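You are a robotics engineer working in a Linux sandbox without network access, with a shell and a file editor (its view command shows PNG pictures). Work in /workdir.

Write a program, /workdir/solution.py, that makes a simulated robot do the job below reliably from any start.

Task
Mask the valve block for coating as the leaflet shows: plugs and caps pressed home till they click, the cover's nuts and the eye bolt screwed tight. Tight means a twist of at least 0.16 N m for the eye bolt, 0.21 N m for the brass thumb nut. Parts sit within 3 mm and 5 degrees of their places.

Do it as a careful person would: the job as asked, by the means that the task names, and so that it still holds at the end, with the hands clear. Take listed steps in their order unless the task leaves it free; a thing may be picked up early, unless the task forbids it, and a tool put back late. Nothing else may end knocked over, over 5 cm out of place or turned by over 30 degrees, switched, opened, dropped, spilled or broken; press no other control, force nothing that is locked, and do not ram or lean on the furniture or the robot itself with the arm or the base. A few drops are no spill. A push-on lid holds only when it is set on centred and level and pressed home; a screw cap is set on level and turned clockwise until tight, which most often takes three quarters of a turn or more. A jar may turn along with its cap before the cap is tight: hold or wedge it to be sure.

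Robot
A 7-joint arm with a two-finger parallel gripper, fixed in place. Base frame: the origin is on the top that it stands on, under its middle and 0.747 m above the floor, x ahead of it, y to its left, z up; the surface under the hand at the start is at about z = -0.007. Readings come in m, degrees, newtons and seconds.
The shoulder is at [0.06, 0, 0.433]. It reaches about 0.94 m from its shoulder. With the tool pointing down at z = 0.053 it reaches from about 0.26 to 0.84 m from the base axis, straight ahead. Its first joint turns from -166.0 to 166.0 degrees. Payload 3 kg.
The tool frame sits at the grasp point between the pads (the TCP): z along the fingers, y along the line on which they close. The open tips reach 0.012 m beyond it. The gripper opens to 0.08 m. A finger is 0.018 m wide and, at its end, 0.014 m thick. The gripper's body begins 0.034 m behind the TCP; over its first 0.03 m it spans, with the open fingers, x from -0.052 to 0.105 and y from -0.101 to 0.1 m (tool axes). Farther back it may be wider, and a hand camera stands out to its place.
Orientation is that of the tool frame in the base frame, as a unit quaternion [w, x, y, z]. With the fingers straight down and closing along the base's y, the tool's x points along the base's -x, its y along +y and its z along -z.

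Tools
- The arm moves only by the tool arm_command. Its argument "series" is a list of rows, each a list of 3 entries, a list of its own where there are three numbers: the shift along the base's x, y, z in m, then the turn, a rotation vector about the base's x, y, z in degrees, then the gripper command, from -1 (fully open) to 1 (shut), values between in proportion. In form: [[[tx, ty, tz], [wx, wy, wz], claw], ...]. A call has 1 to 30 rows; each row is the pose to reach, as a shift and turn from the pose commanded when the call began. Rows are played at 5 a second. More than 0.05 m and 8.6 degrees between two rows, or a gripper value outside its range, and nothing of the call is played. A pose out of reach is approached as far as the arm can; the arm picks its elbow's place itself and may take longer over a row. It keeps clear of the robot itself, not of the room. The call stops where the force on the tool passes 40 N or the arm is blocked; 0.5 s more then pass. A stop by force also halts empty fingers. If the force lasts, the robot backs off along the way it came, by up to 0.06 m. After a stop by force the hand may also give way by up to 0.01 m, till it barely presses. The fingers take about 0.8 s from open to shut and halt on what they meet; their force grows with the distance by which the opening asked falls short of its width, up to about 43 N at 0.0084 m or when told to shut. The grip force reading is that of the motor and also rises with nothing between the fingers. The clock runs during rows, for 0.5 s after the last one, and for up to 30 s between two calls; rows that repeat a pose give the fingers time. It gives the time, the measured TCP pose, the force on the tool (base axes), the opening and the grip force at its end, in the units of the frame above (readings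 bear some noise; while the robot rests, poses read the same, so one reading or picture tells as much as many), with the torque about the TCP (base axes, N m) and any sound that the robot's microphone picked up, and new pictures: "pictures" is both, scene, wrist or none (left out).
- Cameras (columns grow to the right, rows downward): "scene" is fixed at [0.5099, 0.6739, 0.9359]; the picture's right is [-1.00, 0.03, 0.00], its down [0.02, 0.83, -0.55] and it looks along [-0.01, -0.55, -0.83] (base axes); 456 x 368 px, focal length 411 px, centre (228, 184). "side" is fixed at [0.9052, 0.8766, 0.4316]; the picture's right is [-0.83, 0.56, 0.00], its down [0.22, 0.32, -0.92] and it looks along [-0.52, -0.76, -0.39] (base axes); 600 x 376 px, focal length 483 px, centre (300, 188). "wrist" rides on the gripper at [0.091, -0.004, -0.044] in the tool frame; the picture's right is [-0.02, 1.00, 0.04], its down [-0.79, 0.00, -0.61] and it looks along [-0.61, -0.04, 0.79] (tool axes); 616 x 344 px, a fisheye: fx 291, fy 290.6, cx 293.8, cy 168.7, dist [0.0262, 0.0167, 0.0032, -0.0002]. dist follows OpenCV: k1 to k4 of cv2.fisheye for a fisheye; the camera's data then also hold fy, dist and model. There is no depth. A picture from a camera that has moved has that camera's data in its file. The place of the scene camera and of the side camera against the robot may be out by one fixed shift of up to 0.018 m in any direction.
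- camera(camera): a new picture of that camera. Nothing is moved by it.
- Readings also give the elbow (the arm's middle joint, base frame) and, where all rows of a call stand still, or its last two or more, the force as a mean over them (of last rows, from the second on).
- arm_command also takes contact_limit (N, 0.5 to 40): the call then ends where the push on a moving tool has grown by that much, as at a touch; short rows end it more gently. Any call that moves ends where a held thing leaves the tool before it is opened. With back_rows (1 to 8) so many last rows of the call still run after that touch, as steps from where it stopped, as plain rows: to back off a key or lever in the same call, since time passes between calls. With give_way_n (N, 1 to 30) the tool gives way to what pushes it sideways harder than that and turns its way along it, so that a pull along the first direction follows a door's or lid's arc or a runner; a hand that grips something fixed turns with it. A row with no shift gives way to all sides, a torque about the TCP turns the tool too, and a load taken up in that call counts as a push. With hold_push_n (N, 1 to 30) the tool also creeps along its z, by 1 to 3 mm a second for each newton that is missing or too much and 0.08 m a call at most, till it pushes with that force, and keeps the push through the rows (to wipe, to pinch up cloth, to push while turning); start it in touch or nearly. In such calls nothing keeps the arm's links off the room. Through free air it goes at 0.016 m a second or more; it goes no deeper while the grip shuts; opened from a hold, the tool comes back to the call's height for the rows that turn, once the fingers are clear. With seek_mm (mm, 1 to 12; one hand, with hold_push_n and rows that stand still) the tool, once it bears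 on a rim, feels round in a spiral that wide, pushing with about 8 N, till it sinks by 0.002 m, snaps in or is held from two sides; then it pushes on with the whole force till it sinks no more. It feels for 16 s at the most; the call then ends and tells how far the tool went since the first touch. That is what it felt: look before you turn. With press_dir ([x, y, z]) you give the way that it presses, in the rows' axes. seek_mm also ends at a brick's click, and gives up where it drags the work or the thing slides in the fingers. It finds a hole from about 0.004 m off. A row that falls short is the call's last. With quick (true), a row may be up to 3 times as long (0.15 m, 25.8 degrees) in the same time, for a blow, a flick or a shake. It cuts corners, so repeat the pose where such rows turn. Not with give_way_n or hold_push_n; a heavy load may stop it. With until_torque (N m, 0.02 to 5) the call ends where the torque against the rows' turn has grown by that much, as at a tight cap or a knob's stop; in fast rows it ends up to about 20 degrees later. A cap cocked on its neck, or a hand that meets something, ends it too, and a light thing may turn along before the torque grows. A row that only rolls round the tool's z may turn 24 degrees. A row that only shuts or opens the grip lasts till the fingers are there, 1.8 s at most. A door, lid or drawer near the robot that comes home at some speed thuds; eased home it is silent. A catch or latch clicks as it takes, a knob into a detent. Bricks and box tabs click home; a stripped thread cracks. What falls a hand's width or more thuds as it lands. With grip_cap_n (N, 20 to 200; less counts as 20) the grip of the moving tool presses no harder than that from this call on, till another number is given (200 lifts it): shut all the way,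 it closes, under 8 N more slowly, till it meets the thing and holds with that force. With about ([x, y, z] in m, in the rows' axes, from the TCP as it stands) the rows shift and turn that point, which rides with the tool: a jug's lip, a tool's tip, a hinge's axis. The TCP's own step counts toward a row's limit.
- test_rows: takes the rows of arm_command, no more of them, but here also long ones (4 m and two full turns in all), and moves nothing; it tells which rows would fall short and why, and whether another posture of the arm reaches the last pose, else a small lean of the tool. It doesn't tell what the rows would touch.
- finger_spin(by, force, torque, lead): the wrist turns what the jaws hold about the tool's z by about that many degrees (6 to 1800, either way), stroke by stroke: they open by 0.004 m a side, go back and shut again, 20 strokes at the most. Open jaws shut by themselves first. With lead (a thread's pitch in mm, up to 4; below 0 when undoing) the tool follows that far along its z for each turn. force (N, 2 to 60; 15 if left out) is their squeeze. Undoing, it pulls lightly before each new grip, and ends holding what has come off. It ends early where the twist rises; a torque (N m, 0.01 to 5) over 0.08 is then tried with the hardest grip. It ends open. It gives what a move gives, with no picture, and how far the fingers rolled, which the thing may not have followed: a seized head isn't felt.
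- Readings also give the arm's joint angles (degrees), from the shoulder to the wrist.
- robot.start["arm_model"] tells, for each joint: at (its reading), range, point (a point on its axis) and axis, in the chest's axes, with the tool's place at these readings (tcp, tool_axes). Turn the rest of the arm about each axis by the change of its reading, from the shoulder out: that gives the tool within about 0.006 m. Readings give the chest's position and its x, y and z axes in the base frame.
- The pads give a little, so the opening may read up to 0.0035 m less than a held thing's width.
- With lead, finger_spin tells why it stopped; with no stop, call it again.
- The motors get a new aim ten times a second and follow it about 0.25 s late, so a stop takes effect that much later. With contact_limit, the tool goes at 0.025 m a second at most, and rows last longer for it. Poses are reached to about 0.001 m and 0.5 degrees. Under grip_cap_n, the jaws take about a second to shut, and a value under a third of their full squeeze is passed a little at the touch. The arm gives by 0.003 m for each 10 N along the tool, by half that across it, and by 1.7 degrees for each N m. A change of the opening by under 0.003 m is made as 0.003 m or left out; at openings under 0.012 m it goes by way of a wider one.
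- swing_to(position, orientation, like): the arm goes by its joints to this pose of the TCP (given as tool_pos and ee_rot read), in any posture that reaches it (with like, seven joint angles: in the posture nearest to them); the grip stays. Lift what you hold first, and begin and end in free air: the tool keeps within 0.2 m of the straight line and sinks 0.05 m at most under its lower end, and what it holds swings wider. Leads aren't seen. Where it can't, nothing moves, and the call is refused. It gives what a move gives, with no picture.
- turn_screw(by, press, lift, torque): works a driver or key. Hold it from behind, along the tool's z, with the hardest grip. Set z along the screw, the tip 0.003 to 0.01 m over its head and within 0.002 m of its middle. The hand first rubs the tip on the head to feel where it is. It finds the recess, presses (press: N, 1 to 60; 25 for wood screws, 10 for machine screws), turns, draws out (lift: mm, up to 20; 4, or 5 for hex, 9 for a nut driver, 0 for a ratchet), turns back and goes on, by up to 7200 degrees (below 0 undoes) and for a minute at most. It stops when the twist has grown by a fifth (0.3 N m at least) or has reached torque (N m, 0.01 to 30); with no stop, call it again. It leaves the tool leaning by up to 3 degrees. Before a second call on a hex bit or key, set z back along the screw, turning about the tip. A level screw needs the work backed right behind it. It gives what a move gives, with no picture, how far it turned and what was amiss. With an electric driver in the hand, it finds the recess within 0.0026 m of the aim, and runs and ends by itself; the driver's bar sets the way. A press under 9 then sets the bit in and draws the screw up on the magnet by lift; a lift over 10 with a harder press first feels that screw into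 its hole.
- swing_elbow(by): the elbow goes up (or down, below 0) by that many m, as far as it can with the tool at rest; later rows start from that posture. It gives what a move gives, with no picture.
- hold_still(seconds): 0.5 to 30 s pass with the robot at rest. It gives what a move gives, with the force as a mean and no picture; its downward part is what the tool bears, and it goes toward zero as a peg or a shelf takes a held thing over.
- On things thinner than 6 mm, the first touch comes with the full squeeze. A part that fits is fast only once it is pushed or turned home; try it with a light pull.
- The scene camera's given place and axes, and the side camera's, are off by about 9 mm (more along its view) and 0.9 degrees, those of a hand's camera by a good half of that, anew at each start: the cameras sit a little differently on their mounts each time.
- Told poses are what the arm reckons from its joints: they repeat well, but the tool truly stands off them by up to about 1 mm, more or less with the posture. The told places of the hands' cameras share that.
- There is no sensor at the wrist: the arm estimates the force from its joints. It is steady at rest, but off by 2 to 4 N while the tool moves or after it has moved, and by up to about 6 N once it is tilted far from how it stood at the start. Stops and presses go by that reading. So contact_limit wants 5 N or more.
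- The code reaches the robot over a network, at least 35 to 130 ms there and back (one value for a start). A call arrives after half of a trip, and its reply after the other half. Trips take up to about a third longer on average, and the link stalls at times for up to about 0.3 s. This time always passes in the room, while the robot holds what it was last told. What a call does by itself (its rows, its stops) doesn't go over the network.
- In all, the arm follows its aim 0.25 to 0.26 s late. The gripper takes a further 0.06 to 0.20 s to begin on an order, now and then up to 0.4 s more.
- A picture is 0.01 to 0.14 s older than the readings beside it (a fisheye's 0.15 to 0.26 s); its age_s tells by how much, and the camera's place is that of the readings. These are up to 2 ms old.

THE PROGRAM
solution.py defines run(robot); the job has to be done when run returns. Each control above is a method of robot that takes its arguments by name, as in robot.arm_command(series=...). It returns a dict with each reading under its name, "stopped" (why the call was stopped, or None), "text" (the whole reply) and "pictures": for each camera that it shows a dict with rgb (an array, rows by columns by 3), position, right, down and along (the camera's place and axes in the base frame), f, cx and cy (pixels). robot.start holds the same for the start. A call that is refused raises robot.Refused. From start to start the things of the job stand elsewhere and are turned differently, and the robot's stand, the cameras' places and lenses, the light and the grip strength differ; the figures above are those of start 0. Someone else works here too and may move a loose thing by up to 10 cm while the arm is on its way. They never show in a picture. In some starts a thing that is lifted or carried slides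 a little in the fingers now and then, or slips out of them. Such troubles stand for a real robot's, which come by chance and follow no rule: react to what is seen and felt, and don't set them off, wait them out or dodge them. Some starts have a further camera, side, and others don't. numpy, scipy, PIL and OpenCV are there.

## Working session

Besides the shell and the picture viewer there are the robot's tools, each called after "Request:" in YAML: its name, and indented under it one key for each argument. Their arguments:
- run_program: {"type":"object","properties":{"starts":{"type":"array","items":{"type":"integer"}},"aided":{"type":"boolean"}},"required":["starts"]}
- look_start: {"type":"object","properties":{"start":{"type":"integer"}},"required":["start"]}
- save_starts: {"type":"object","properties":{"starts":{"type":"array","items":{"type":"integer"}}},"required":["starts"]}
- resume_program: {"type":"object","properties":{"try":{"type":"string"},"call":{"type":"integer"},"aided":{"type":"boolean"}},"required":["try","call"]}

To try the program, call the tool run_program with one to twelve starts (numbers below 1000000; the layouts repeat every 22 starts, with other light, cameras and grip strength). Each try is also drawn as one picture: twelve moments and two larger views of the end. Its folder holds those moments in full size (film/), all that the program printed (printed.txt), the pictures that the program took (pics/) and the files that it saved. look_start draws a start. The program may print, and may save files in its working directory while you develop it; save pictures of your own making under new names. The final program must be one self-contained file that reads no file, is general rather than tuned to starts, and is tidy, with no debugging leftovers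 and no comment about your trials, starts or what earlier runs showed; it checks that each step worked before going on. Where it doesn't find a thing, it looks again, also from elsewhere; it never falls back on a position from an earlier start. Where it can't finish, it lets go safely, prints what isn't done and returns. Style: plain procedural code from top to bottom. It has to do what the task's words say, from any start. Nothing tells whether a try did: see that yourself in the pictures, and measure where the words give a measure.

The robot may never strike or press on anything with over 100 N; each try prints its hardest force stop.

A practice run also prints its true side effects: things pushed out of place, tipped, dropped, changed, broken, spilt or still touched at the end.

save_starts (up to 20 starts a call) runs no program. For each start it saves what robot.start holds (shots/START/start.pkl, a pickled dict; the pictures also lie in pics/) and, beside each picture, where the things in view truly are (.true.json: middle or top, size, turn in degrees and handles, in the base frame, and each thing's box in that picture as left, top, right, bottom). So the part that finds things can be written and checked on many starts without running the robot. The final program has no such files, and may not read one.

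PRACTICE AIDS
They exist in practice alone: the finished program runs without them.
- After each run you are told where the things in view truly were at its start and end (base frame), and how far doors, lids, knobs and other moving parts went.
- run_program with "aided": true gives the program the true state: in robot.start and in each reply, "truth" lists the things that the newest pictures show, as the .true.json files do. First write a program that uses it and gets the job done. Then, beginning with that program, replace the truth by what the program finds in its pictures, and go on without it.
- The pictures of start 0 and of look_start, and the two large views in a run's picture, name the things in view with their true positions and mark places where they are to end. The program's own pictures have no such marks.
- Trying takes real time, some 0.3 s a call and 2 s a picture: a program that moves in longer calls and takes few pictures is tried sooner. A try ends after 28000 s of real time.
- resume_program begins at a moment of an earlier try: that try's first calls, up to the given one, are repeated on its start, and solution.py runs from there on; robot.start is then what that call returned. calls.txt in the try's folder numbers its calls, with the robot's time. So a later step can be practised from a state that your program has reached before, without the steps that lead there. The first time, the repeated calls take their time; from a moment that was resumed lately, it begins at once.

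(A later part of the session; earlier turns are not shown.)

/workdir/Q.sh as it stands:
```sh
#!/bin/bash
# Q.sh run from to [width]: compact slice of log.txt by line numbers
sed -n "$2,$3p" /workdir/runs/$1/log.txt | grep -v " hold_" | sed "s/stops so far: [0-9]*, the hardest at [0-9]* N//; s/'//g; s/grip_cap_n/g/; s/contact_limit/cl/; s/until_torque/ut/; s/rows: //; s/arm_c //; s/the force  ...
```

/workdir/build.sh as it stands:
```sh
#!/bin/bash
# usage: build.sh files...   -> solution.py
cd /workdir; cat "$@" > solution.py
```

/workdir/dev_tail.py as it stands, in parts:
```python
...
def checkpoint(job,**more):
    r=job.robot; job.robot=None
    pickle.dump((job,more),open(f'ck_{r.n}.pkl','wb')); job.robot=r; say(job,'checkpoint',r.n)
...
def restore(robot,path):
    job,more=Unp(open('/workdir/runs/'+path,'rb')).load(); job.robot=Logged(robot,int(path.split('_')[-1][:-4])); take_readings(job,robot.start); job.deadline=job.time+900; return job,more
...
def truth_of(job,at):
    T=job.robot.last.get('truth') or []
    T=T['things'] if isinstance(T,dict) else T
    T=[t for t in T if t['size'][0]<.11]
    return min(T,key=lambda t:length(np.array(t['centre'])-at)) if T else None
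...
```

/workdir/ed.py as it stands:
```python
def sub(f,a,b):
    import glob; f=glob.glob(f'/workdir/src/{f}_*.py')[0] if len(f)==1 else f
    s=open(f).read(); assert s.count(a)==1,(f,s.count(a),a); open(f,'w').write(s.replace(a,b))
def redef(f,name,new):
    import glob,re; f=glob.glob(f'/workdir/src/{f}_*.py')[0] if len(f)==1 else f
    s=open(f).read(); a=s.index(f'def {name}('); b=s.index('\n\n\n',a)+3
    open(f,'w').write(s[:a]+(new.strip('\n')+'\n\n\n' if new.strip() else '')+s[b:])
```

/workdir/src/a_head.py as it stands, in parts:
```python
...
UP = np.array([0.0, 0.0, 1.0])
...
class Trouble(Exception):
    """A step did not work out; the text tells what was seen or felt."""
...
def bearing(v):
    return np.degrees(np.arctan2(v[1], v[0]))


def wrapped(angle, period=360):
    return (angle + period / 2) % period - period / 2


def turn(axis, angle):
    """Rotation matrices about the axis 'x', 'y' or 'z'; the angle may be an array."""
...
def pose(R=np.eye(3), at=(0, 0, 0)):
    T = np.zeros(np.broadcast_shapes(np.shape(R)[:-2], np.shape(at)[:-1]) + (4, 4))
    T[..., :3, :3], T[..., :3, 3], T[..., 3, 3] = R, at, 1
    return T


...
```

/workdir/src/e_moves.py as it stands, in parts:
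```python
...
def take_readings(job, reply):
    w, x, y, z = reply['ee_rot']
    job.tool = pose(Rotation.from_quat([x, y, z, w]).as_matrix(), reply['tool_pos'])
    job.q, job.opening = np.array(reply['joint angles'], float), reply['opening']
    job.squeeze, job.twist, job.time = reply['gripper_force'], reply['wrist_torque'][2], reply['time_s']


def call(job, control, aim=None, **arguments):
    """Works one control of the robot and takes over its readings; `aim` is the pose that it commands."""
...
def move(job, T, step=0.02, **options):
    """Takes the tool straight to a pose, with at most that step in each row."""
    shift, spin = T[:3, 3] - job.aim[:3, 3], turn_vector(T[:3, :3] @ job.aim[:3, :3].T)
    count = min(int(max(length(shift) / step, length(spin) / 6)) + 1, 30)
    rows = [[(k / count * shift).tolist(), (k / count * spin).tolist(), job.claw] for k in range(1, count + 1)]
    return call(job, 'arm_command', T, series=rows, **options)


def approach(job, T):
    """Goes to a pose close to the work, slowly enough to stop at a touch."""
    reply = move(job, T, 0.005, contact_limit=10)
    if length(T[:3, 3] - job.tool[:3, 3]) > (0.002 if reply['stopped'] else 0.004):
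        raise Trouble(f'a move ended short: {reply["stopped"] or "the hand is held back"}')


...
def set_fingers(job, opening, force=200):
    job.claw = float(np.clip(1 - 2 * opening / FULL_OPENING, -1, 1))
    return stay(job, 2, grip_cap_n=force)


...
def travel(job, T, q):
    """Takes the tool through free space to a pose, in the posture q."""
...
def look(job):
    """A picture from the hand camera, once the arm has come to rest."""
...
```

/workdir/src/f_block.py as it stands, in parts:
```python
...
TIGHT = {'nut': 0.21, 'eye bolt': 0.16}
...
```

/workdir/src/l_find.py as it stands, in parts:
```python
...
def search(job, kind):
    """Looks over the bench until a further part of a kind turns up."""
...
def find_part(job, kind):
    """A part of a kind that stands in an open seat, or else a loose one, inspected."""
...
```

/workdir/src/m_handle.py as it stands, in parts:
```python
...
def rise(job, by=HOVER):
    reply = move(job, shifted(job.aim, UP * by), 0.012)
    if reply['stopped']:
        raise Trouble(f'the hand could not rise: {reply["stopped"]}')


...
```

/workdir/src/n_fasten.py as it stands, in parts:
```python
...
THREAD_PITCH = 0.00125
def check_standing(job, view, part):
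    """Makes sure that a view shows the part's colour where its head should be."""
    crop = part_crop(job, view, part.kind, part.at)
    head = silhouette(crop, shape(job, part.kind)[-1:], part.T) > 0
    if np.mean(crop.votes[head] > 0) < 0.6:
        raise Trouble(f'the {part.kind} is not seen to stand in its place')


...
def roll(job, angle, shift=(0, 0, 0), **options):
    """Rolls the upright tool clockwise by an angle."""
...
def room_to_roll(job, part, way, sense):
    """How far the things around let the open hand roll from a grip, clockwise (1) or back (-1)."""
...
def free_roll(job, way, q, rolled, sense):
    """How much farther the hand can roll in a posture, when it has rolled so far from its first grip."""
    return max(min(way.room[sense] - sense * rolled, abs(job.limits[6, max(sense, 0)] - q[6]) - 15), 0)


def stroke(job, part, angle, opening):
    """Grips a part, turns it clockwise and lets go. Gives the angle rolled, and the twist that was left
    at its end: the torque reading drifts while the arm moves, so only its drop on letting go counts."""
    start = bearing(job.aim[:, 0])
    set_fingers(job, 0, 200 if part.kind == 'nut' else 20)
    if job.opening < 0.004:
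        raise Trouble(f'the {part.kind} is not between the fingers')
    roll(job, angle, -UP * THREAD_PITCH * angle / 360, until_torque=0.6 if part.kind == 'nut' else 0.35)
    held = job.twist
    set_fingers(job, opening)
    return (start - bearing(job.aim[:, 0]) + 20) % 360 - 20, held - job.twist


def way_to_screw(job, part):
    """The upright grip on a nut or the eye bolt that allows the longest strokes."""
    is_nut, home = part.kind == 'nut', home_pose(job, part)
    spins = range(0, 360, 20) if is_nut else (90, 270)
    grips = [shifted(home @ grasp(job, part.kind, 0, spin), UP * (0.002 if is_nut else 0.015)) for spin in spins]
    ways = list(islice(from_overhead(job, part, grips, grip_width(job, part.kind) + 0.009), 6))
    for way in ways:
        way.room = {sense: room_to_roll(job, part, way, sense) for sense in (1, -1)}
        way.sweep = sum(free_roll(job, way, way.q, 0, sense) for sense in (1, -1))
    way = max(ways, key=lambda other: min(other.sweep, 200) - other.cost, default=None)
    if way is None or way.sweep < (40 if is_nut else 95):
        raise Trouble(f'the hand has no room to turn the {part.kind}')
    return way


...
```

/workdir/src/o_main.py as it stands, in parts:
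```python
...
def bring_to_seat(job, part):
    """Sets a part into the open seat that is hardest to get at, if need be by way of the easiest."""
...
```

```bash
cd /workdir && cat > ST.py <<'EOF'
# ST.py run from to : compact stroke table
import sys,re
L=open(f'/workdir/runs/{sys.argv[1]}/log.txt').read().split('\n')[int(sys.argv[2]):int(sys.argv[3])]
L=[l for l in L if l and l[0]!=' ']
g=lambda l:re.search(r"\} \[(.*?)\] F \[(.*?)\] M (\S+) o (\S+) (\S+)(.*)",l).groups()
for i,l in enumerate(L):
    if 'until_torque' in l and 0<i<len(L)-1:
        a,b,c=g(L[i-1]),g(l),g(L[i+1])
        print(l.split()[0],'ang',re.search(r"\], (\S+), \S+\)\}",l).group(1),'M',a[2],b[2],c[2],'o',a[3],b[3],'g',b[4],'F',b[1].replace(',',''),'z',b[0].split()[-1],re.sub(r'stops so far.*? N ?','',b[5])[:60])
EOF
python3 ST.py 042_start117 1020 1156; python3 ST.py 042_start116 770 871
```

```text
996 ang 90.0 M 0.07 0.05 0.05 o 0.0068 0.0068 g 27.1 F -1.2 2.3 -0.1 z 0.0702  
1000 ang 90.0 M -0.1 -0.03 -0.14 o 0.0279 0.0276 g 18.8 F -2.0 -0.9 9.4 z 0.073  
1004 ang 80.0 M -0.1 0.13 0.13 o 0.0068 0.0068 g 27.4 F -0.9 1.6 0.6 z 0.0705  
1008 ang 100.0 M -0.15 -0.02 -0.11 o 0.0276 0.0273 g 18.9 F -2.9 -0.6 7.7 z 0.073  
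1012 ang 80.0 M 0.04 -0.06 -0.05 o 0.0071 0.0071 g 27.8 F -2.8 2.2 1.6 z 0.0705  
1016 ang 100.0 M -0.01 -0.13 0.15 o 0.0273 0.027 g 19.1 F -2.3 -0.3 6.8 z 0.0724  
1020 ang 90.0 M 0.08 0.01 0.02 o 0.0068 0.0068 g 27.6 F 1.4 4.9 0.0 z 0.0706  
1024 ang 90.0 M -0.06 0.19 0.17 o 0.0267 0.0071 g 18.9 F 0.9 2.1 0.4 z 0.0705  stopped in row 4: the held thing left the tool; the command
1028 ang 106.5 M -0.04 0.21 0.17 o 0.0264 0.0071 g 19.1 F 0.5 2.1 -0.5 z 0.0706  stopped in row 5: the held thing left the tool; the command
1032 ang 89.9 M -0.04 0.07 0.07 o 0.0267 0.0071 g 18.9 F 0.4 1.3 0.6 z 0.071  stopped in row 4: the held thing left the tool; the command
1036 ang 90.1 M -0.12 0.06 0.0 o 0.0267 0.0071 g 18.8 F 0.2 1.3 0.7 z 0.0707  stopped in row 4: the held thing left the tool; the command
1040 ang 90.0 M 0.06 0.03 -0.02 o 0.0267 0.0071 g 18.5 F -0.9 0.8 1.2 z 0.0703  stopped in row 4: the held thing left the tool; the command
1044 ang 89.9 M -0.12 0.27 0.1 o 0.0264 0.0071 g 18.9 F -2.1 1.1 0.8 z 0.0706  stopped in row 4: the held thing left the tool; the command
1048 ang 80.0 M -0.26 -0.01 0.02 o 0.0267 0.0071 g 17.3 F -0.9 3.4 0.5 z 0.0707  stopped in row 4: the held thing left the tool; the command
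1052 ang 112.0 M -0.03 -0.13 0.03 o 0.027 0.0071 g 19.2 F -0.1 1.4 0.3 z 0.0707  stopped in row 5: the held thing left the tool; the command
1056 ang 92.4 M 0.04 0.18 0.05 o 0.0264 0.0071 g 18.3 F 1.0 1.3 0.8 z 0.0709  
1060 ang 80.0 M 0.08 0.1 0.12 o 0.0264 0.0071 g 19.3 F 4.1 -0.8 0.7 z 0.0704  
1064 ang 100.0 M -0.13 0.01 0.07 o 0.0264 0.0071 g 17.5 F -0.3 2.3 1.4 z 0.0697  stopped in row 5: the held thing left the tool; the command
1068 ang 91.3 M -0.07 0.12 0.05 o 0.0264 0.0071 g 18.4 F 1.4 1.7 0.4 z 0.0707  stopped in row 4: the held thing left the tool; the command
1072 ang 90.0 M -0.07 0.21 0.16 o 0.027 0.0071 g 19.4 F -0.4 1.7 1.2 z 0.0709  
1076 ang 90.0 M -0.17 0.04 0.0 o 0.0267 0.0071 g 19.0 F 1.0 1.9 2.0 z 0.0706  stopped in row 4: the held thing left the tool; the command
1080 ang 96.0 M 0.0 0.18 0.14 o 0.027 0.0071 g 19.0 F -2.8 3.0 0.0 z 0.0702  stopped in row 5: the held thing left the tool; the command
1084 ang 95.2 M 0.01 0.25 0.17 o 0.0267 0.0071 g 19.0 F 0.0 1.5 1.0 z 0.0706  
1088 ang 80.0 M -0.09 0.02 -0.05 o 0.0267 0.0074 g 11.1 F 0.1 3.5 -0.6 z 0.0706  
1092 ang 100.0 M 0.09 0.15 0.08 o 0.0267 0.0071 g 19.7 F -0.4 0.3 1.7 z 0.0701  stopped in row 5: the held thing left the tool; the command
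1096 ang 91.3 M 0.05 0.06 -0.02 o 0.0267 0.0071 g 18.0 F -0.5 1.8 2.0 z 0.0699  stopped in row 4: the held thing left the tool; the command
1100 ang 80.0 M -0.07 -0.06 0.01 o 0.0264 0.0074 g 10.4 F 0.6 2.2 -0.6 z 0.0708  
1104 ang 100.0 M 0.0 -0.02 -0.04 o 0.0267 0.0071 g 16.8 F -0.4 3.7 1.4 z 0.0704  stopped in row 5: the held thing left the tool; the command
1108 ang 90.3 M 0.05 -0.11 -0.07 o 0.0264 0.0071 g 19.0 F -0.3 2.4 1.4 z 0.0701  stopped in row 4: the held thing left the tool; the command
1112 ang 89.9 M -0.08 0.03 0.01 o 0.0267 0.0071 g 18.9 F -0.1 1.7 1.9 z 0.0705  stopped in row 4: the held thing left the tool; the command
1116 ang 89.6 M -0.06 -0.23 -0.02 o 0.027 0.0074 g 13.9 F 0.1 1.1 0.8 z 0.0705  stopped in row 4: the held thing left the tool; the command
805 ang 194.3 M 0.0 0.16 0.2 o 0.0252 0.0252 g 31.0 F -2.2 1.4 -0.6 z 0.0677 
808 ang 73.2 M 0.16 -0.03 -0.03 o 0.0252 0.0252 g 30.9 F -1.6 -2.8 -0.4 z 0.0676 
812 ang 195.0 M 0.01 0.13 0.15 o 0.0252 0.0252 g 31.0 F -1.7 -0.7 0.1 z 0.0679 
815 ang 73.1 M 0.17 0.02 -0.04 o 0.0252 0.0252 g 31.2 F 1.3 3.7 -0.5 z 0.0674 
819 ang 195.0 M 0.14 0.11 0.04 o 0.0252 0.0259 g 30.9 F -0.9 -2.0 -0.9 z 0.0678 
822 ang 73.3 M 0.05 0.22 0.05 o 0.0255 0.0259 g 31.1 F -0.4 -1.3 -0.9 z 0.0674 
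826 ang 80.0 M 0.16 0.26 0.02 o 0.0255 0.0252 g 31.5 F -2.6 0.0 1.5 z 0.0675 
829 ang 80.0 M 0.08 0.22 0.05 o 0.0252 0.0259 g 30.7 F -0.3 4.6 -0.7 z 0.0681 
832 ang 80.0 M -0.01 0.2 0.01 o 0.0255 0.0255 g 32.0 F -1.8 -1.0 -1.6 z 0.0673 
835 ang 46.1 M 0.1 0.18 0.04 o 0.0255 0.0255 g 30.7 F -5.3 3.3 3.5 z 0.067 
839 ang 80.0 M 0.08 -0.03 0.0 o 0.0255 0.0252 g 30.7 F -6.0 0.4 8.0 z 0.0671 
842 ang 139.9 M -0.11 0.2 0.18 o 0.0252 0.0259 g 30.7 F -0.5 -1.4 0.2 z 0.0671 
845 ang 54.0 M 0.18 0.0 -0.14 o 0.0255 0.0255 g 30.7 F -4.3 0.8 0.5 z 0.067 
849 ang 80.0 M 0.23 0.01 0.08 o 0.0252 0.0255 g 30.9 F 0.5 2.6 -2.4 z 0.0673 
852 ang 140.8 M -0.07 0.06 -0.06 o 0.0255 0.0255 g 30.9 F -1.4 0.3 3.0 z 0.0671 
855 ang 54.4 M 0.08 -0.08 -0.05 o 0.0252 0.0252 g 31.1 F -3.9 0.0 0.4 z 0.067 
859 ang 190.3 M -0.22 0.2 -0.13 o 0.0255 0.0252 g 30.9 F 0.2 -2.8 0.3 z 0.0673 
862 ang 72.6 M 0.02 0.22 0.19 o 0.0252 0.0255 g 30.8 F -4.4 1.9 4.8 z 0.0668 
866 ang 194.1 M 0.19 0.02 0.09 o 0.0255 0.0252 g 31.0 F 2.2 -1.9 -1.0 z 0.0669 
869 ang 73.0 M 0.03 0.38 0.15 o 0.0252 0.0255 g 30.9 F -4.3 1.8 0.2 z 0.0665 
873 ang 80.0 M -0.02 0.14 -0.02 o 0.0255 0.0252 g 30.8 F -5.2 2.5 -0.8 z 0.067 
876 ang 80.0 M -0.02 0.04 -0.04 o 0.0252 0.0255 g 31.1 F -4.1 3.8 6.0 z 0.0671 
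879 ang 80.0 M -0.04 0.19 0.03 o 0.0255 0.0255 g 31.2 F -4.9 -2.1 -0.3 z 0.0664 
882 ang 46.4 M 0.05 -0.14 -0.05 o 0.0255 0.0255 g 30.5 F -4.5 1.1 -1.0 z 0.0664 
886 ang 190.7 M 0.11 0.2 0.07 o 0.0255 0.0255 g 31.1 F -0.1 -3.5 3.1 z 0.067 
```

```bash
cd /workdir && grep -H "finge" runs/0*/log.txt | grep -v "#" | sed "s/'//g; s/runs.//; s/.log.txt//" | cut -c1-420 | head -20
```

```text
016_start0:102 155.5 finge {by: 720, force: 20, torque: 0.3, lead: 1.0} [0.628, 0.2126, 0.0704] F [-0.9, -1.4, 0.2] M -0.07 o 0.0415 0.0 fingers rolled: 720.0 strokes: 6
016_start0:104 207.8 finge {by: 720, force: 20, torque: 0.3, lead: 1.0} [0.6287, 0.2126, 0.0672] F [-2.5, -0.1, -0.6] M -0.04 o 0.0415 0.0 fingers rolled: 720.0 strokes: 6
016_start0:106 260.2 finge {by: 720, force: 20, torque: 0.3, lead: 1.0} [0.6278, 0.2122, 0.0656] F [-0.4, -1.1, -1.1] M 0.08 o 0.0415 0.0 fingers rolled: 720.0 strokes: 6
016_start0:108 296.8 finge {by: 720, force: 20, torque: 0.3, lead: 1.0} [0.6282, 0.2125, 0.0646] F [-0.4, 0.5, -0.7] M 0.08 o 0.0417 0.0 fingers rolled: 246.0 strokes: 5 stopped: the twist at the wrist rose to the torque asked for
017_start0:116 312.5 finge {by: 120, force: 20, torque: 0.3, lead: 1.25} [0.6285, 0.2124, 0.0651] F [-1.1, -1.0, -1.8] M -0.03 o 0.0409 0.1 fingers rolled: 120.0 strokes: 2
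017_start0:118 330.1 finge {by: 120, force: 20, torque: 0.45, lead: 1.25} [0.6283, 0.2137, 0.0641] F [-0.2, 1.3, -1.2] M 0.07 o 0.0409 0.2 fingers rolled: 120.0 strokes: 2
017_start0:120 346.5 finge {by: 120, force: 20, torque: 0.6, lead: 1.25} [0.6282, 0.2128, 0.0646] F [-1.2, 0.3, -0.5] M 0.08 o 0.0409 0.1 fingers rolled: 120.0 strokes: 2
017_start0:122 362.9 finge {by: 120, force: 20, torque: 0.9, lead: 1.25} [0.6288, 0.2116, 0.0641] F [-0.9, 0.8, -0.9] M 0.03 o 0.0411 0.1 fingers rolled: 120.0 strokes: 2
037_start0:266 380.5 finge {by: 90, force: 40, torque: 0.3, lead: 1.25} [0.5684, 0.247, 0.067] F [-0.7, -0.4, -0.9] M 0.08 o 0.0405 0.2 fingers rolled: 2.0 strokes: 2 stopped: the twist at the wrist rose to the torque asked for
037_start0:268 390.4 finge {by: 90, force: 40, torque: 0.6, lead: 1.25} [0.5684, 0.2468, 0.0665] F [-1.4, 0.1, -1.8] M 0.15 o 0.0396 0.0 fingers rolled: 90.0 strokes: 2
```

```bash
cd /workdir && python3 ST.py 042_start108 1060 1200 | tail -12; python3 ST.py 042_start115 1190 1230 | tail -8; ./Q.sh 042_start115 1222 1226 200
```

```text
1048 ang 90.0 M -0.05 -0.28 -0.12 o 0.0068 0.0068 g 25.7 F -3.0 -0.7 1.8 z 0.0678  
1052 ang 90.0 M -0.17 -0.01 -0.14 o 0.0272 0.027 g 17.9 F -3.3 -4.4 10.3 z 0.0709  
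1056 ang 80.0 M 0.01 -0.17 -0.1 o 0.0068 0.0068 g 28.0 F -3.5 0.2 2.5 z 0.068  
1060 ang 100.0 M -0.22 -0.02 -0.08 o 0.0272 0.0268 g 17.7 F -6.2 -3.6 10.6 z 0.0704  
1064 ang 90.0 M 0.0 -0.05 -0.01 o 0.0068 0.0068 g 30.1 F -3.5 -0.4 3.1 z 0.068  
1068 ang 90.0 M -0.2 -0.09 -0.27 o 0.0264 0.026 g 18.2 F -4.1 -3.7 10.5 z 0.071  
1072 ang 80.0 M -0.12 0.03 -0.08 o 0.0068 0.0076 g 12.4 F 0.2 0.4 2.2 z 0.0686  stopped in row 3: the torque grew by the amount asked; the 
1075 ang 56.5 M 0.25 -0.07 -0.07 o 0.0074 0.0124 g 3.2 F 3.4 1.3 2.1 z 0.0691  stopped in row 3: the torque grew by the amount asked; the 
1078 ang 40.0 M 0.25 -0.08 -0.08 o 0.0114 0.0064 g 18.1 F 6.1 -10.5 7.7 z 0.0702  
1082 ang 90.0 M -0.39 -0.01 -0.13 o 0.0144 0.0102 g 5.1 F 2.5 -4.8 7.2 z 0.0688  stopped in row 4: the torque grew by the amount asked; the 
1086 ang 80.0 M -0.48 0.13 -0.24 o 0.0166 0.0086 g 18.1 F 1.7 0.6 1.2 z 0.0675  stopped in row 4: the torque grew by the amount asked; the 
1089 ang 41.5 M 0.04 0.0 -0.17 o 0.0088 0.0096 g 7.6 F 3.5 -1.2 2.7 z 0.0687  stopped in row 2: the torque grew by the amount asked; the 
1187 ang 73.8 M 0.21 0.03 -0.12 o 0.0074 0.0112 g 13.1 F -4.0 2.6 -0.9 z 0.0691  stopped in row 3: the torque grew by the amount asked; the 
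1190 ang 61.1 M 0.12 -0.03 -0.08 o 0.0107 0.0138 g 5.5 F -6.7 5.4 1.5 z 0.0696  stopped in row 3: the torque grew by the amount asked; the 
1193 ang 38.4 M 0.15 -0.04 -0.03 o 0.0124 0.0 g 25.1 F -1.4 2.0 -1.1 z 0.0695  stopped in row 2: the held thing left the tool; the command
1197 ang 89.7 M -0.37 -0.06 -0.03 o 0.0098 0.0109 g 8.8 F -3.7 4.6 -0.3 z 0.0679  stopped in row 3: the torque grew by the amount asked; the 
1200 ang 55.0 M -0.01 -0.08 -0.24 o 0.0101 0.0097 g 5.5 F -9.5 4.3 0.5 z 0.0684  stopped in row 3: the torque grew by the amount asked; the 
1204 ang 80.0 M -0.35 0.01 -0.22 o 0.0186 0.009 g 18.5 F 5.6 2.4 -0.9 z 0.0684  stopped in row 4: the torque grew by the amount asked; the 
1207 ang 62.9 M 0.05 0.01 -0.12 o 0.0086 0.0113 g 14.1 F -0.1 -2.1 -1.8 z 0.0686  stopped in row 3: the torque grew by the amount asked; the 
1210 ang 47.9 M 0.17 -0.17 -0.18 o 0.0107 0.0 g 25.0 F -3.2 -2.5 -1.3 z 0.0683  stopped in row 3: the held thing left the tool; the command
1209 2025.8 {g: 20 (2 [0 0 0] .0 1.0)} [.4048 .0543 .0687] F [-4.1 -.1 -1.4] M .17 o .0107 17.1 
1210 2027.9 {ut: .35 (3 [-.0 -.0 -.2] 47.9 1.0)} [.4028 .0533 .0683] F [-3.2 -2.5 -1.3] M -.17 o .0 25.0  stopped in row 3: the held thing left the tool
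1211 2029.5 {g: 200 (2 [0 0 0] .0 -.05)} [.4026 .0533 .0682] F [-2.6 -1.0 -1.5] M -.18 o .0416 .1 
REFUSED arm_command {(4 [-4.9 7.1 .2] 90.0 -.05)} row 1 steps farther than a row can; nothing moved
# TROUBLE in screw_home the robot refused arm_command: row 1 steps farther than a row can; nothing moved
```

```bash
cd /workdir
cat > m3.py <<'EOF'
def tn(job,part):
    t=truth_of(job,part.at) if job.robot.camera(camera='wrist') else None
    return (t['name'][:5],t['centre'][2],t['yaw']) if t else None
def spin(job,part,**a):
    b=bearing(job.tool[:,0]); q=job.q; z=job.tool[:3,3]; t=job.time
    r=call(job,'finger_spin',**a); job.aim=job.tool
    print(a,'dt',round(job.time-t,1),'dbear',round(wrapped(b-bearing(job.tool[:,0])),1),'dq',(job.q-q).round(0),'dp',((job.tool[:3,3]-z)*1000).round(1),'o',job.opening,{k:r.get(k) for k in('fingers rolled','strokes','stopped','heard')},tn(job,part))
    return r
def run(robot):
    job,m=restore(robot,'042_start116/ck_730.pkl')
    part=find_part(job,'nut'); bring_to_seat(job,part)
    way=way_to_screw(job,part); print(way.room,way.sweep,way.q)
    travel(job, way.above, way.q); set_fingers(job, way.opening); approach(job, way.T)
    roll(job,-free_roll(job,way,job.q,0,-1)); start=job.aim
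    def back(): roll(job,-((bearing(start[:,0])-bearing(job.aim[:,0])+20)%360-20),start[:3,3]-job.aim[:3,3])
    print(tn(job,part))
    r=spin(job,part,by=100,force=15,torque=.22,lead=1.25); print(r['text'][-300:]); back()
    for k in range(7):
        stroke(job,part,240,way.opening); back()
    print(tn(job,part)); checkpoint(job,part=part,way=way)
    for k in range(10):
        r=spin(job,part,by=110,force=15,torque=.08,lead=1.25); back()
        if r['stopped']: break
    for tq in (.08,.12,.16,.2,.22,.25,.28,.32):
        spin(job,part,by=40,force=15,torque=tq,lead=1.25); back()
    for k in range(3):
        print(stroke(job,part,120,way.opening),tn(job,part)); back()
    for tq in (.22,.22,.22,.25,.25,.28):
        spin(job,part,by=40,force=15,torque=tq,lead=1.25); back()
EOF
./build.sh src/*.py dev_tail.py m3.py
```

```text
(no output)
```

Request:
resume_program:
  try: "042_start116"
  call: 730
  aided: true

```text
start 116: the program ran to its end; ended at 1441 s after 132 calls; force stops 0; side effects: the hand isn't clear of mk nut1; picture: runs/043_start116/film.png
truly, at the start (base frame, m): flange cover middle [0.25, 0.398, 0.004], turned 4.0 degrees; red masking plug middle [0.63, -0.409, 0.01], turned -100.0 degrees; red masking plug middle [0.841, -0.267, 0.01], turned -37.0 degrees; blue masking plug middle [0.455, -0.256, 0.007], turned 173.0 degrees; blue masking plug middle [0.684, -0.296, 0.007], turned 132.0 degrees; blue masking plug middle [0.591, -0.336, 0.007], turned -123.0 degrees; green masking plug middle [0.751, -0.122, 0.005], turned -30.0 degrees; green masking plug middle [0.599, -0.248, 0.005], turned 107.0 degrees; yellow stud cap middle [0.714, -0.394, 0.005], turned 57.0 degrees; yellow stud cap middle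 [0.413, -0.133, 0.005], turned 8.0 degrees; yellow stud cap middle [0.407, -0.079, 0.005], turned 83.0 degrees; yellow stud cap middle [0.47, -0.179, 0.005], turned -90.0 degrees; brass thumb nut middle [0.347, -0.042, 0.006], turned -80.0 degrees; brass thumb nut middle [0.868, -0.181, 0.006], turned -81.0 degrees; eye bolt middle [0.755, -0.354, 0.005], turned -93.0 degrees; valve block middle [0.499, 0.004, 0.031], turned -41.0 degrees
truly, at the end (base frame, m): flange cover middle [0.427, 0.064, 0.046], turned -41.0 degrees; red masking plug middle [0.532, -0.027, 0.04], turned 19.0 degrees; red masking plug middle [0.58, -0.069, 0.04], turned 30.0 degrees; blue masking plug middle [0.508, -0.006, 0.04], turned 58.0 degrees; blue masking plug middle [0.557, 0.001, 0.04], turned -23.0 degrees; blue masking plug middle [0.531, -0.076, 0.04], turned -47.0 degrees; green masking plug middle [0.556, -0.048, 0.04], turned -42.0 degrees; green masking plug middle [0.507, -0.055, 0.04], turned 175.0 degrees; yellow stud cap middle [0.554, -0.099, 0.048], turned -90.0 degrees; yellow stud cap middle [0.482, -0.036, 0.048], turned -152.0 degrees; yellow stud cap middle [0.606, -0.04, 0.048], turned -55.0 degrees; yellow stud cap middle [0.534, 0.024, 0.048], turned 121.0 degrees; brass thumb nut middle [0.405, 0.039, 0.061], turned 69.0 degrees; brass thumb nut middle [0.868, -0.181, 0.006], turned -81.0 degrees; eye bolt middle [0.755, -0.354, 0.005], turned -93.0 degrees; valve block middle [0.498, 0.003, 0.031], turned -41.0 degrees
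t 6.9 dbear 40.0 dq [ 4. -0. -4.  0.  2. -2. 39.] dp [-0.3 -0.2  0.4] o 0.0407 {'fingers rolled': 40.0, 'strokes': 1, 'stopped': None, 'heard': None} ('brass', 0.061, 99.0)
{'by': 40, 'force': 15, 'torque': 0.25, 'lead': 1.25} dt 7.2 dbear 40.2 dq [ 4. -1. -4.  1.  4. -2. 38.] dp [-0.7 -0.3  0.6] o 0.0407 {'fingers rolled': 40.0, 'strokes': 1, 'stopped': None, 'heard': None} ('brass', 0.061, 95.0)
{'by': 40, 'force': 15, 'torque': 0.28, 'lead': 1.25} dt 7.3 dbear 40.3 dq [ 5. -0. -4.  1.  3. -2. 38.] dp [-0.4 -0.5  0.5] o 0.0407 {'fingers rolled': 40.0, 'strokes': 1, 'stopped': None, 'heard': None} ('brass', 0.061, 95.0)
{'by': 40, 'force': 15, 'torque': 0.32, 'lead': 1.25} dt 5.8 dbear 40.4 dq [ 5. -0. -4.  0.  3. -2. 39.] dp [-0.2 -0.4  0.1] o 0.04 {'fingers rolled': 40.0, 'strokes': 1, 'stopped': None, 'heard': None} ('brass', 0.061, 95.0)
(np.float64(120.0), 0.13999999999999999) ('brass', 0.061, 73.0)
(np.float64(120.0), 0.11) ('brass', 0.061, 72.0)
(np.float64(120.0), 0.09000000000000002) ('brass', 0.061, 69.0)
{'by': 40, 'force': 15, 'torque': 0.22, 'lead': 1.25} dt 12.8 dbear 19.0 dq [ 1. -0. -1.  0.  3. -1. 17.] dp [ 0.8 -0.3  0. ] o 0.0403 {'fingers rolled': 17.0, 'strokes': 2, 'stopped': 'the twist at the wrist rose to the torque asked for', 'heard': None} ('brass', 0.061, 69.0)
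{'by': 40, 'force': 15, 'torque': 0.22, 'lead': 1.25} dt 13.1 dbear 18.6 dq [ 2. -0. -2.  0.  2. -1. 17.] dp [ 0.8 -0.4  0. ] o 0.0403 {'fingers rolled': 17.0, 'strokes': 2, 'stopped': 'the twist at the wrist rose to the torque asked for', 'heard': None} ('brass', 0.061, 69.0)
{'by': 40, 'force': 15, 'torque': 0.22, 'lead': 1.25} dt 7.5 dbear 40.2 dq [ 5. -1. -4.  0.  2. -2. 40.] dp [-0.6 -0.1  0.9] o 0.0407 {'fingers rolled': 40.0, 'strokes': 1, 'stopped': None, 'heard': None} ('brass', 0.061, 69.0)
{'by': 40, 'force': 15, 'torque': 0.25, 'lead': 1.25} dt 6.0 dbear 40.3 dq [ 4. -0. -4.  0.  2. -2. 39.] dp [ 0.5 -0.5  0.8] o 0.0407 {'fingers rolled': 40.0, 'strokes': 1, 'stopped': None, 'heard': None} ('brass', 0.061, 69.0)
{'by': 40, 'force': 15, 'torque': 0.25, 'lead': 1.25} dt 6.6 dbear 40.2 dq [ 4. -0. -4.  1.  4. -2. 38.] dp [-0.3 -0.5  0.2] o 0.0407 {'fingers rolled': 40.0, 'strokes': 1, 'stopped': None, 'heard': None} ('brass', 0.061, 69.0)
{'by': 40, 'force': 15, 'torque': 0.28, 'lead': 1.25} dt 7.9 dbear 40.5 dq [ 5. -0. -4.  0.  3. -2. 39.] dp [-0.5 -1.3  0.3] o 0.0407 {'fingers rolled': 40.0, 'strokes': 1, 'stopped': None, 'heard': None} ('brass', 0.061, 69.0)
```

```bash
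cd /workdir; head -24 runs/043_start116/printed.txt | sed "s/'//g; s/force: 15, //; s/, lead: 1.25//; s/dq.*dp//; s/, heard: None//" | cut -c1-210
```

```text
{1: inf, -1: inf} 298.0 [  2.0276  20.1873  -0.7712 160.4344 -22.2633  -0.5605 -45.    ]
(brass, 0.068, 163.0)
{by: 100, torque: 0.22} dt 7.2 dbear 100.3  [ 0.4 -0.7  0.1] o 0.0414 {fingers rolled: 100.0, strokes: 2, stopped: None} (brass, 0.068, 63.0)
66, -0.08]
wrist_torque: [-0.01, 0.16, 0.12]
opening: 0.0414
gripper_force: 0.0
joint angles: [4.3, 30.9, -9.0, 152.4, -57.2, -5.2, -67.9]
elbow: [0.2922, 0.004, 0.662]
chest position: [0.0, 0.0, 0.4329]
chest axes: [[1.0, 0.0, 0.0], [0.0, 1.0, 0.0], [0.0, 0.0, 1.0]]
fingers rolled: 100.0
strokes: 2
(brass, 0.062, 176.0)
{by: 110, torque: 0.08} dt 8.1 dbear 110.3  [-0.4  0.  -0.1] o 0.0392 {fingers rolled: 110.0, strokes: 2, stopped: None} (brass, 0.062, 66.0)
{by: 110, torque: 0.08} dt 9.2 dbear 110.1  [-0.2 -0.3 -0.2] o 0.0407 {fingers rolled: 110.0, strokes: 2, stopped: None} (brass, 0.061, -44.0)
{by: 110, torque: 0.08} dt 8.3 dbear 110.6  [-0.5 -1.4 -0.3] o 0.0407 {fingers rolled: 110.0, strokes: 2, stopped: None} (brass, 0.061, -153.0)
{by: 110, torque: 0.08} dt 16.4 dbear 109.3  [-0.6  0.1 -0.3] o 0.0392 {fingers rolled: 71.0, strokes: 3, stopped: the twist at the wrist rose to the torque asked for} (brass, 0.061, 97.0)
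{by: 40, torque: 0.08} dt 13.1 dbear 20.2  [ 0.4 -0.2  0.2] o 0.0403 {fingers rolled: 20.0, strokes: 2, stopped: the twist at the wrist rose to the torque asked for} (brass, 0.061, 97.0)
{by: 40, torque: 0.12} dt 13.2 dbear 15.2  [0.3 0.1 0.4] o 0.0403 {fingers rolled: 15.0, strokes: 2, stopped: the twist at the wrist rose to the torque asked for} (brass, 0.061, 101.0)
{by: 40, torque: 0.16} dt 6.3 dbear 40.2  [0.1 0.  0.2] o 0.0407 {fingers rolled: 40.0, strokes: 1, stopped: None} (brass, 0.061, 101.0)
{by: 40, torque: 0.2} dt 13.1 dbear 16.5  [ 0.2 -0.1  0.1] o 0.0403 {fingers rolled: 1.0, strokes: 2, stopped: the twist at the wrist rose to the torque asked for} (brass, 0.061, 101.0)
{by: 40, torque: 0.22} dt 6.9 dbear 40.0  [-0.3 -0.2  0.4] o 0.0407 {fingers rolled: 40.0, strokes: 1, stopped: None} (brass, 0.061, 99.0)
{by: 40, torque: 0.25} dt 7.2 dbear 40.2  [-0.7 -0.3  0.6] o 0.0407 {fingers rolled: 40.0, strokes: 1, stopped: None} (brass, 0.061, 95.0)
```

```bash
cd /workdir && cat > e_.py <<'EOF'
from ed import *
redef('n','roll','''
def roll(job, way, angle, sinking, **options):
    """Rolls the upright tool clockwise by an angle; gives the angle that it made."""
    start, count = bearing(job.aim[:, 0]), int(abs(angle) / 23) + 1
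    rows = [[[0, 0, float(-share * sinking)], [0, 0, float(-share * angle)], job.claw]
            for share in np.arange(1, count + 1) / count]
    aim = pose(turn('z', -angle) @ job.aim[:3, :3], job.aim[:3, 3] - UP * sinking)
    stopped = call(job, 'arm_command', aim, series=rows, **options)['stopped']
    way.rolled += angle / 2 + wrapped(start - bearing(job.aim[:, 0]) - angle / 2)
    return stopped
'''.replace('gives the angle that it made','gives the reason if it was stopped'))
redef('n','free_roll','''
def free_roll(job, way, q, sense):
    """How much farther the hand can roll in a posture, clockwise (1) or back (-1)."""
    return max(min(way.room[sense] - sense * way.rolled, abs(job.limits[6, max(sense, 0)] - q[6]) - 15), 0)
''')
redef('n','stroke','')
sub('n','''        way.room = {sense: room_to_roll(job, part, way, sense) for sense in (1, -1)}
        way.sweep = sum(free_roll(job, way, way.q, 0, sense) for sense in (1, -1))
    way = max(ways, key=lambda other: min(other.sweep, 200) - other.cost, default=None)
    if way is None or way.sweep < (40 if is_nut else 95):
''','''        way.rolled, way.room = 0, {sense: room_to_roll(job, part, way, sense) for sense in (1, -1)}
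        way.sweep = sum(free_roll(job, way, way.q, sense) for sense in (1, -1))
    way = max(ways, key=lambda other: min(other.sweep, 230) - other.cost, default=None)
    if way is None or way.sweep < (40 if is_nut else 125):
''')
redef('n','screw_home','''
def wind_back(job, part, way, needed):
    """Centres the open hand and, if it cannot roll on by the angle needed, rolls it back.
    For the eye bolt it goes back by half a turn, so that the fingers meet the ring's faces again."""
    centred = way.T @ pose(turn('z', way.rolled))
    if not np.allclose(job.aim[:2], centred[:2], atol=1e-5):
        move(job, centred, 0.004)
    if free_roll(job, way, job.q, 1) < needed:
        back = min(free_roll(job, way, job.q, -1), 300 if part.kind == 'nut' else 180)
        if roll(job, way, -back, (job.aim - way.T)[2, 3]):
            raise Trouble(f'the hand met something beside the {part.kind}')


def wind(job, part, way, angle):
    """Turns a part clockwise by an angle, stroke by stroke; tells whether a high twist ended that early."""
    force, twist = (200, 0.6) if part.kind == 'nut' else (20, 0.35)
    goal = part.turned + angle
    while part.turned < goal - 5:
        wind_back(job, part, way, way.sweep / 2 if part.kind == 'nut' else 10)
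        start, ahead = way.rolled, min(free_roll(job, way, job.q, 1), max(goal - part.turned, 45))
        set_fingers(job, 0, force)
        if job.opening < 0.004 or ahead < 5:
            raise Trouble(f'the fingers get no hold to turn the {part.kind}')
        stopped = roll(job, way, ahead, THREAD_PITCH * ahead / 360, until_torque=twist)
        set_fingers(job, way.opening)
        part.turned += way.rolled - start
        part.T = part.T @ pose(turn('z', start - way.rolled))
        if stopped:
            return 'torque' in stopped
    return False


def bears_twist(job, part, way):
    """Whether a nut withstands the twist at which it counts as tight."""
    wind_back(job, part, way, 35)
    start = bearing(job.aim[:, 0])
    reply = call(job, 'finger_spin', by=35, force=60, torque=TIGHT[part.kind], lead=1000 * THREAD_PITCH)
    job.aim = job.tool
    way.rolled += wrapped(start - bearing(job.aim[:, 0]))
    return 'torque' in str(reply['stopped'])


def tighten_nut(job, part, way):
    """Runs a nut down till it has twice borne the twist. Brisk strokes, in which the fingers slip
    over it, draw it tighter than that."""
    wind(job, part, way, 5.7 * 360 - part.turned)
    proofs = 0
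    for _ in range(14):
        wind(job, part, way, 120)
        if proofs == 2:
            return True
        proofs += bears_twist(job, part, way)
    return False


def tighten_eye_bolt(job, part, way):
    """Turns the eye bolt till a twist well over the one asked for has stopped it twice in a row."""
    return any(wind(job, part, way, 4 * 360) and wind(job, part, way, 60) for _ in range(5))


def screw_home(job, part):
    way = way_to_screw(job, part)
    travel(job, way.above, way.q)
    set_fingers(job, way.opening)
    if part.kind == 'nut':
        check_standing(job, look(job), part)
    approach(job, way.T)
    tight = tighten_nut(job, part, way) if part.kind == 'nut' else tighten_eye_bolt(job, part, way)
    rise(job)
    if not tight:
        raise Trouble(f'the {part.kind} does not come tight')
    if part.turned < 4 * 360:
        raise Trouble(f'the {part.kind} binds before it is down')
''')
sub('e',"job.squeeze, job.twist, job.time = reply['gripper_force'], reply['wrist_torque'][2], reply['time_s']","job.squeeze, job.time = reply['gripper_force'], reply['time_s']")
EOF
python3 e_.py
./Q.sh 042_start110 305 345 170; grep -n "cap_slide\|block_by\|=====\|TROUBLE" runs/042_start110/log.txt | sed -n '/cap 587/,/cover/p' | sed 's/  *# / /; s/  */ /g' | cut -c1-100
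```

```text
303 491.7 {g: 200 (2 [0 0 0] .0 .52)} [.319 .1473 .007] F [-.4 -.6 -.2] M .08 o .0194 .0 
304 493.1 {(4 [.0 .0 40.0] .0 .52)} [.3192 .1475 .0471] F [.3 .2 -.5] M -.08 o .0194 .1 
# lay_down
# shift_part
305 496.1 swing {q: [36 30 -4 152 -20 12 -93] dq: 1 err: .7} [.3354 .1796 .0584] F [-.1 -.8 1.6] M -.1 o .0194 .0 
306 498.9 swing {q: [38 27 0 146 -16 26 -6] dq: 0 err: .4} [.3448 .2148 .0788] F [-.9 -2.2 1.2] M -.23 o .0194 .1 
# likeliest 1 blue .97 tilt 102 [.326 .155 .001]
309 503.2 swing {q: [35 28 -2 149 -22 23 -95] dq: 1 err: .5} [.3437 .1856 .0695] F [-.3 .1 .5] M .1 o .0194 .0 
310 506.0 swing {q: [33 29 -3 151 -25 19 -185] dq: 2 err: .4} [.3404 .1584 .0617] F [-.9 -1.1 -.2] M -.1 o .0194 .1 
# likeliest 2 blue .96 tilt 102 [.325 .155 .001]
# inspect
313 508.6 {g: 200 (2 [0 0 0] .0 .33)} [.3404 .1584 .0617] F [-.8 -1.3 -.3] M -.09 o .0264 .0 
314 509.9 swing {q: [32 18 0 154 -24 26 -185] dq: 0 err: .8} [.3512 .1765 .1182] F [.5 -.1 .4] M -.05 o .0264 .1 
315 512.7 swing {q: [9 28 10 157 61 39 -104] dq: 1 err: .3} [.2485 .1461 .0769] F [-.6 -.7 .5] M -.2 o .0264 .0 
316 515.5 swing {q: [-10 38 16 160 147 55 -24] dq: 0 err: .5} [.3155 .1423 .0476] F [1.3 1.7 1.3] M .12 o .0264 .2 
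# refit .98 [-.1  .7 -.4]
319 519.7 {cl: 10 (9 [-.2 .7 -40.0] .4 .33)} [.3153 .1429 .0199] F [.0 2.3 .3] M -.05 o .0264 .1 out of reach approached as far as the arm can: row 7 (row 7: the arm woul
# TROUBLE in pick a move ended short: the hand is held back
320 521.6 {(7 [.0 .0 81.0] .0 .33)} [.3149 .1431 .1014] F [-.8 1.3 -.9] M -.05 o .0264 .0 
321 524.2 swing {q: [-34 38 31 143 85 35 -1] dq: 0 err: .3} [.4385 .1092 .0871] F [.2 .6 -.1] M .03 o .0264 .0 
322 526.5 swing {q: [-9 30 14 124 18 38 48] dq: 0 err: .7} [.5812 .0779 .148] F [-1.4 -.7 .6] M .04 o .0264 .0 
# block_by_holes 6 [-.29 -.02] -.03
325 529.2 swing {q: [7 28 12 148 18 21 21] dq: 0 err: .6} [.3887 .1461 .0782] F [-.9 .0 1.3] M -.14 o .0264 .0 
# likeliest 1 blue .98 tilt 102 [.326 .155 .001]
328 533.8 swing {q: [14 29 9 149 -10 22 -77] dq: 1 err: .8} [.3631 .1545 .0685] F [-1.0 .7 1.1] M -.09 o .0264 .1 
329 536.9 swing {q: [25 29 3 150 -35 21 -178] dq: 1 err: .5} [.3397 .1588 .0614] F [-1.4 -1.8 .7] M -.1 o .0264 .0 
# likeliest 2 blue .97 tilt 102 [.325 .155 .001]
# inspect
332 539.4 {g: 200 (2 [0 0 0] .0 .33)} [.3398 .1589 .0614] F [-1.5 -1.7 .7] M -.1 o .0264 .1 
333 540.9 swing {q: [24 18 7 153 -32 26 -178] dq: 0 err: .5} [.3504 .1773 .1177] F [-.5 -.4 1.6] M .0 o .0264 .0 
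334 543.7 swing {q: [6 28 12 157 58 40 -101] dq: 0 err: .4} [.2455 .1517 .0808] F [-2.1 -.7 .6] M -.21 o .0264 .0 
335 546.6 swing {q: [-10 38 16 160 147 55 -24] dq: 0 err: .5} [.3156 .1421 .048] F [.0 -.2 -.9] M .07 o .0264 .1 
# refit .98 [ .2  .8 -.2]
338 551.0 {cl: 10 (9 [.1 .9 -40.0] .2 .33)} [.3149 .1429 .0167] F [.3 .4 1.1] M .09 o .0264 .1 out of reach approached as far as the arm can: row 8 (row 8: the arm would 
625: ===== cap 587 974.2 23:33
709: block_by_holes 3 [-0.06 -0.47] -0.22
713: cap_slide -0.5 0.0143 1.9 call 667
717: cap_slide 0.0 0.015 4.2 call 671
730: ===== cap 682 1109.8 23:35
791: block_by_holes 3 [-0.65 -0.63] 0.02
796: cap_slide -1.5 0.0143 2.1 call 738
800: cap_slide 7.0 0.0143 1.5 call 742
801: TROUBLE in set_in the cap does not go onto its stud
807: block_by_holes 3 [0.9 0.69] 0.01
833: block_by_holes 3 [-0.08 -0.29] -0.01
838: cap_slide 0.5 0.0138 3.9 call 775
842: cap_slide 2.5 0.0153 3.5 call 779
855: ===== cap 790 1268.1 23:37
879: block_by_holes 3 [-0.42 0.03] -0.12
884: cap_slide -1.0 0.0146 2.0 call 816
888: cap_slide 6.5 0.0153 3.5 call 820
889: TROUBLE in set_in the cap does not go onto its stud
895: block_by_holes 3 [ 0.48 -0.11] 0.08
938: block_by_holes 3 [-0.21 0.1 ] 0.02
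943: cap_slide -0.5 0.0143 1.7 call 868
947: cap_slide 8.0 0.0143 1.7 call 872
948: TROUBLE in set_in the cap does not go onto its stud
954: block_by_holes 3 [-0.3 0.11] -0.0
988: block_by_holes 3 [-0.24 0.23] -0.02
993: cap_slide -1.0 0.0143 2.2 call 913
997: cap_slide 2.0 0.015 4.2 call 917
998: TROUBLE in set_in the cap does not go onto its stud
1004: block_by_holes 3 [-0.24 0.11] 0.07
1034: block_by_holes 3 [-0.22 0.2 ] 0.05
1039: cap_slide -1.0 0.0146 1.6 call 954
1043: cap_slide 2.5 0.0151 2.9 call 958
1044: TROUBLE in set_in the cap does not go onto its stud
1050: block_by_holes 3 [-0.09 0.18] -0.0
1081: block_by_holes 3 [-0.28 0.13] -0.03
1086: cap_slide -2.0 0.0146 1.3 call 996
1090: cap_slide 1.5 0.0151 2.7 call 1000
1091: TROUBLE in set_in the cap does not go onto its stud
1097: block_by_holes 3 [-0.2 0.25] 0.01
1127: block_by_holes 3 [-0.08 0.09] 0.03
1132: cap_slide -0.5 0.0146 1.7 call 1037
1136: cap_slide 2.5 0.0151 3.4 call 1041
1137: TROUBLE in set_in the cap does not go onto its stud
1143: block_by_holes 3 [-0.06 0.12] 0.05
1179: block_by_holes 3 [-0.28 0.18] 0.0
1184: cap_slide -0.5 0.0141 1.9 call 1084
1188: cap_slide 0.5 0.015 4.1 call 1088
1201: ===== cap 1099 1702.4 23:43
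1225: block_by_holes 3 [-0.08 0.2 ] 0.04
1229: cap_slide -1.0 0.0146 1.7 call 1124
1233: cap_slide -1.0 0.0151 2.7 call 1128
1246: ===== cover 1139 1756.7 23:44
```

```bash
cd /workdir && grep -h -o "out of reach.*" runs/042_start*/log.txt | sed 's/row [0-9]*/row/g' | cut -c1-260 | sort | uniq -c; grep -n "#" runs/042_start118/log.txt | sed -n '/cap 395/,$p' | grep -v "likeliest 1\|# inspect\|# pick$\|lay_down$\|checkpoint" | sed 's/  *# / /; s/  */ /g; s/; the comm.*//' | cut -c1-110 | head -64
```

```text
      3 out of reach, approached as far as the arm can: row (row: the arm would meet the robot's body; short by 0.003 m and 0.0 degrees) stops so far: 1, the hardest at 40 N
      2 out of reach, approached as far as the arm can: row (row: the arm would meet the robot's body; short by 0.004 m and 0.0 degrees) stops so far: 1, the hardest at 40 N
      2 out of reach, approached as far as the arm can: row (row: the arm would meet the robot's body; short by 0.007 m and 0.0 degrees) stops so far: 1, the hardest at 40 N
361: ===== cap 395 638.9 23:29
366: likeliest 2 nut 0.89 tilt 0 [0.422, 0.156, -0.0]
367: by_its_holes [-0.2 -0.1]
374: likeliest 2 cap 0.98 tilt 90 [0.267, 0.133, -0.001]
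375: mouth_darkness 0.08 angle 44 call 410
380: refit 0.98 [0.1 0.5 1.1]
396: block_by_holes 3 [-0.09 0.03] -0.06
399: TROUBLE in set_in a swing ended short: the held thing left the tool
402: block_by_holes 3 [ 0.13 -0.1 ] 0.01
412: likeliest 2 cap 0.95 tilt 90 [0.422, 0.044, -0.001]
413: mouth_darkness 0.58 angle 44 call 448
417: refit 0.91 [-0.1 -0.2 -1.1]
431: shift_part
435: likeliest 2 cap 0.97 tilt 90 [0.463, 0.07, -0.001]
436: mouth_darkness -0.04 angle 46 call 469
440: refit 0.97 [0.4 0.1 0.4]
447: block_by_holes 3 [-0.01 -0.04] -0.05
450: cap_slide -1.0 0.014 2.7 call 484
453: cap_slide -0.5 0.0144 4.1 call 488
457: set_in None
465: ===== cap 499 791.9 23:31
470: likeliest 2 nut 0.9 tilt 0 [0.389, 0.014, -0.0]
471: by_its_holes [-0.2 -0. ]
477: likeliest 2 cap 0.97 tilt 90 [0.263, 0.021, -0.001]
478: mouth_darkness 0.05 angle 29 call 513
482: refit 0.99 [0.6 0.1 0.7]
492: block_by_holes 3 [-0.31 -0.04] 0.04
495: cap_slide -3.0 0.0136 1.5 call 531
498: cap_slide 6.0 0.0136 0.0 call 535
499: TROUBLE in set_in the cap does not go onto its stud
504: block_by_holes 3 [ 0.01 -0. ] -0.06
515: likeliest 2 cap 0.96 tilt 90 [0.159, 0.201, -0.001]
516: mouth_darkness 0.08 angle 62 call 553
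520: refit 0.94 [0.2 0.2 0.8]
537: shift_part
543: likeliest 2 cap 0.97 tilt 90 [0.299, 0.112, -0.001]
544: mouth_darkness 0.04 angle 40 call 579
550: refit 0.99 [0.4 0.1 0.5]
566: block_by_holes 3 [-0.14 0.04] 0.02
569: cap_slide -1.0 0.0136 2.4 call 605
572: cap_slide -0.5 0.0144 5.2 call 609
576: set_in None
581: TROUBLE in press_home a move ended short: stopped in row 7: the force on the tool changed by as much as w
585: block_by_holes 3 [ 0.06 -0.16] -0.04
588: TROUBLE in inspect no cap is to be made out where one was seen
592: TROUBLE in inspect no cap is to be made out where one was seen
596: likeliest 2 cap 0.96 tilt 90 [0.54, 0.041, -0.001]
597: mouth_darkness 0.07 angle 43 call 636
601: refit 0.98 [0.2 0.3 1. ]
611: block_by_holes 3 [0.05 0.32] -0.01
614: cap_slide -1.0 0.0136 1.8 call 654
617: cap_slide -1.0 0.0144 3.8 call 658
621: set_in None
635: shift_part
640: likeliest 2 cap 0.94 tilt 0 [0.562, 0.051, 0.003]
641: mouth_darkness -0.06 angle 40 call 681
645: refit 0.96 [0.5 0. 0. ]
680: shift_part
688: likeliest 2 cap 0.93 tilt 0 [0.562, 0.05, 0.003]
689: mouth_darkness -0.06 angle 40 call 725
694: refit 0.98 [ 0.2 -0.1 0. ]
729: shift_part
737: likeliest 2 cap 0.94 tilt 0 [0.562, 0.051, 0.003]
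738: mouth_darkness -0.05 angle 40 call 769
```

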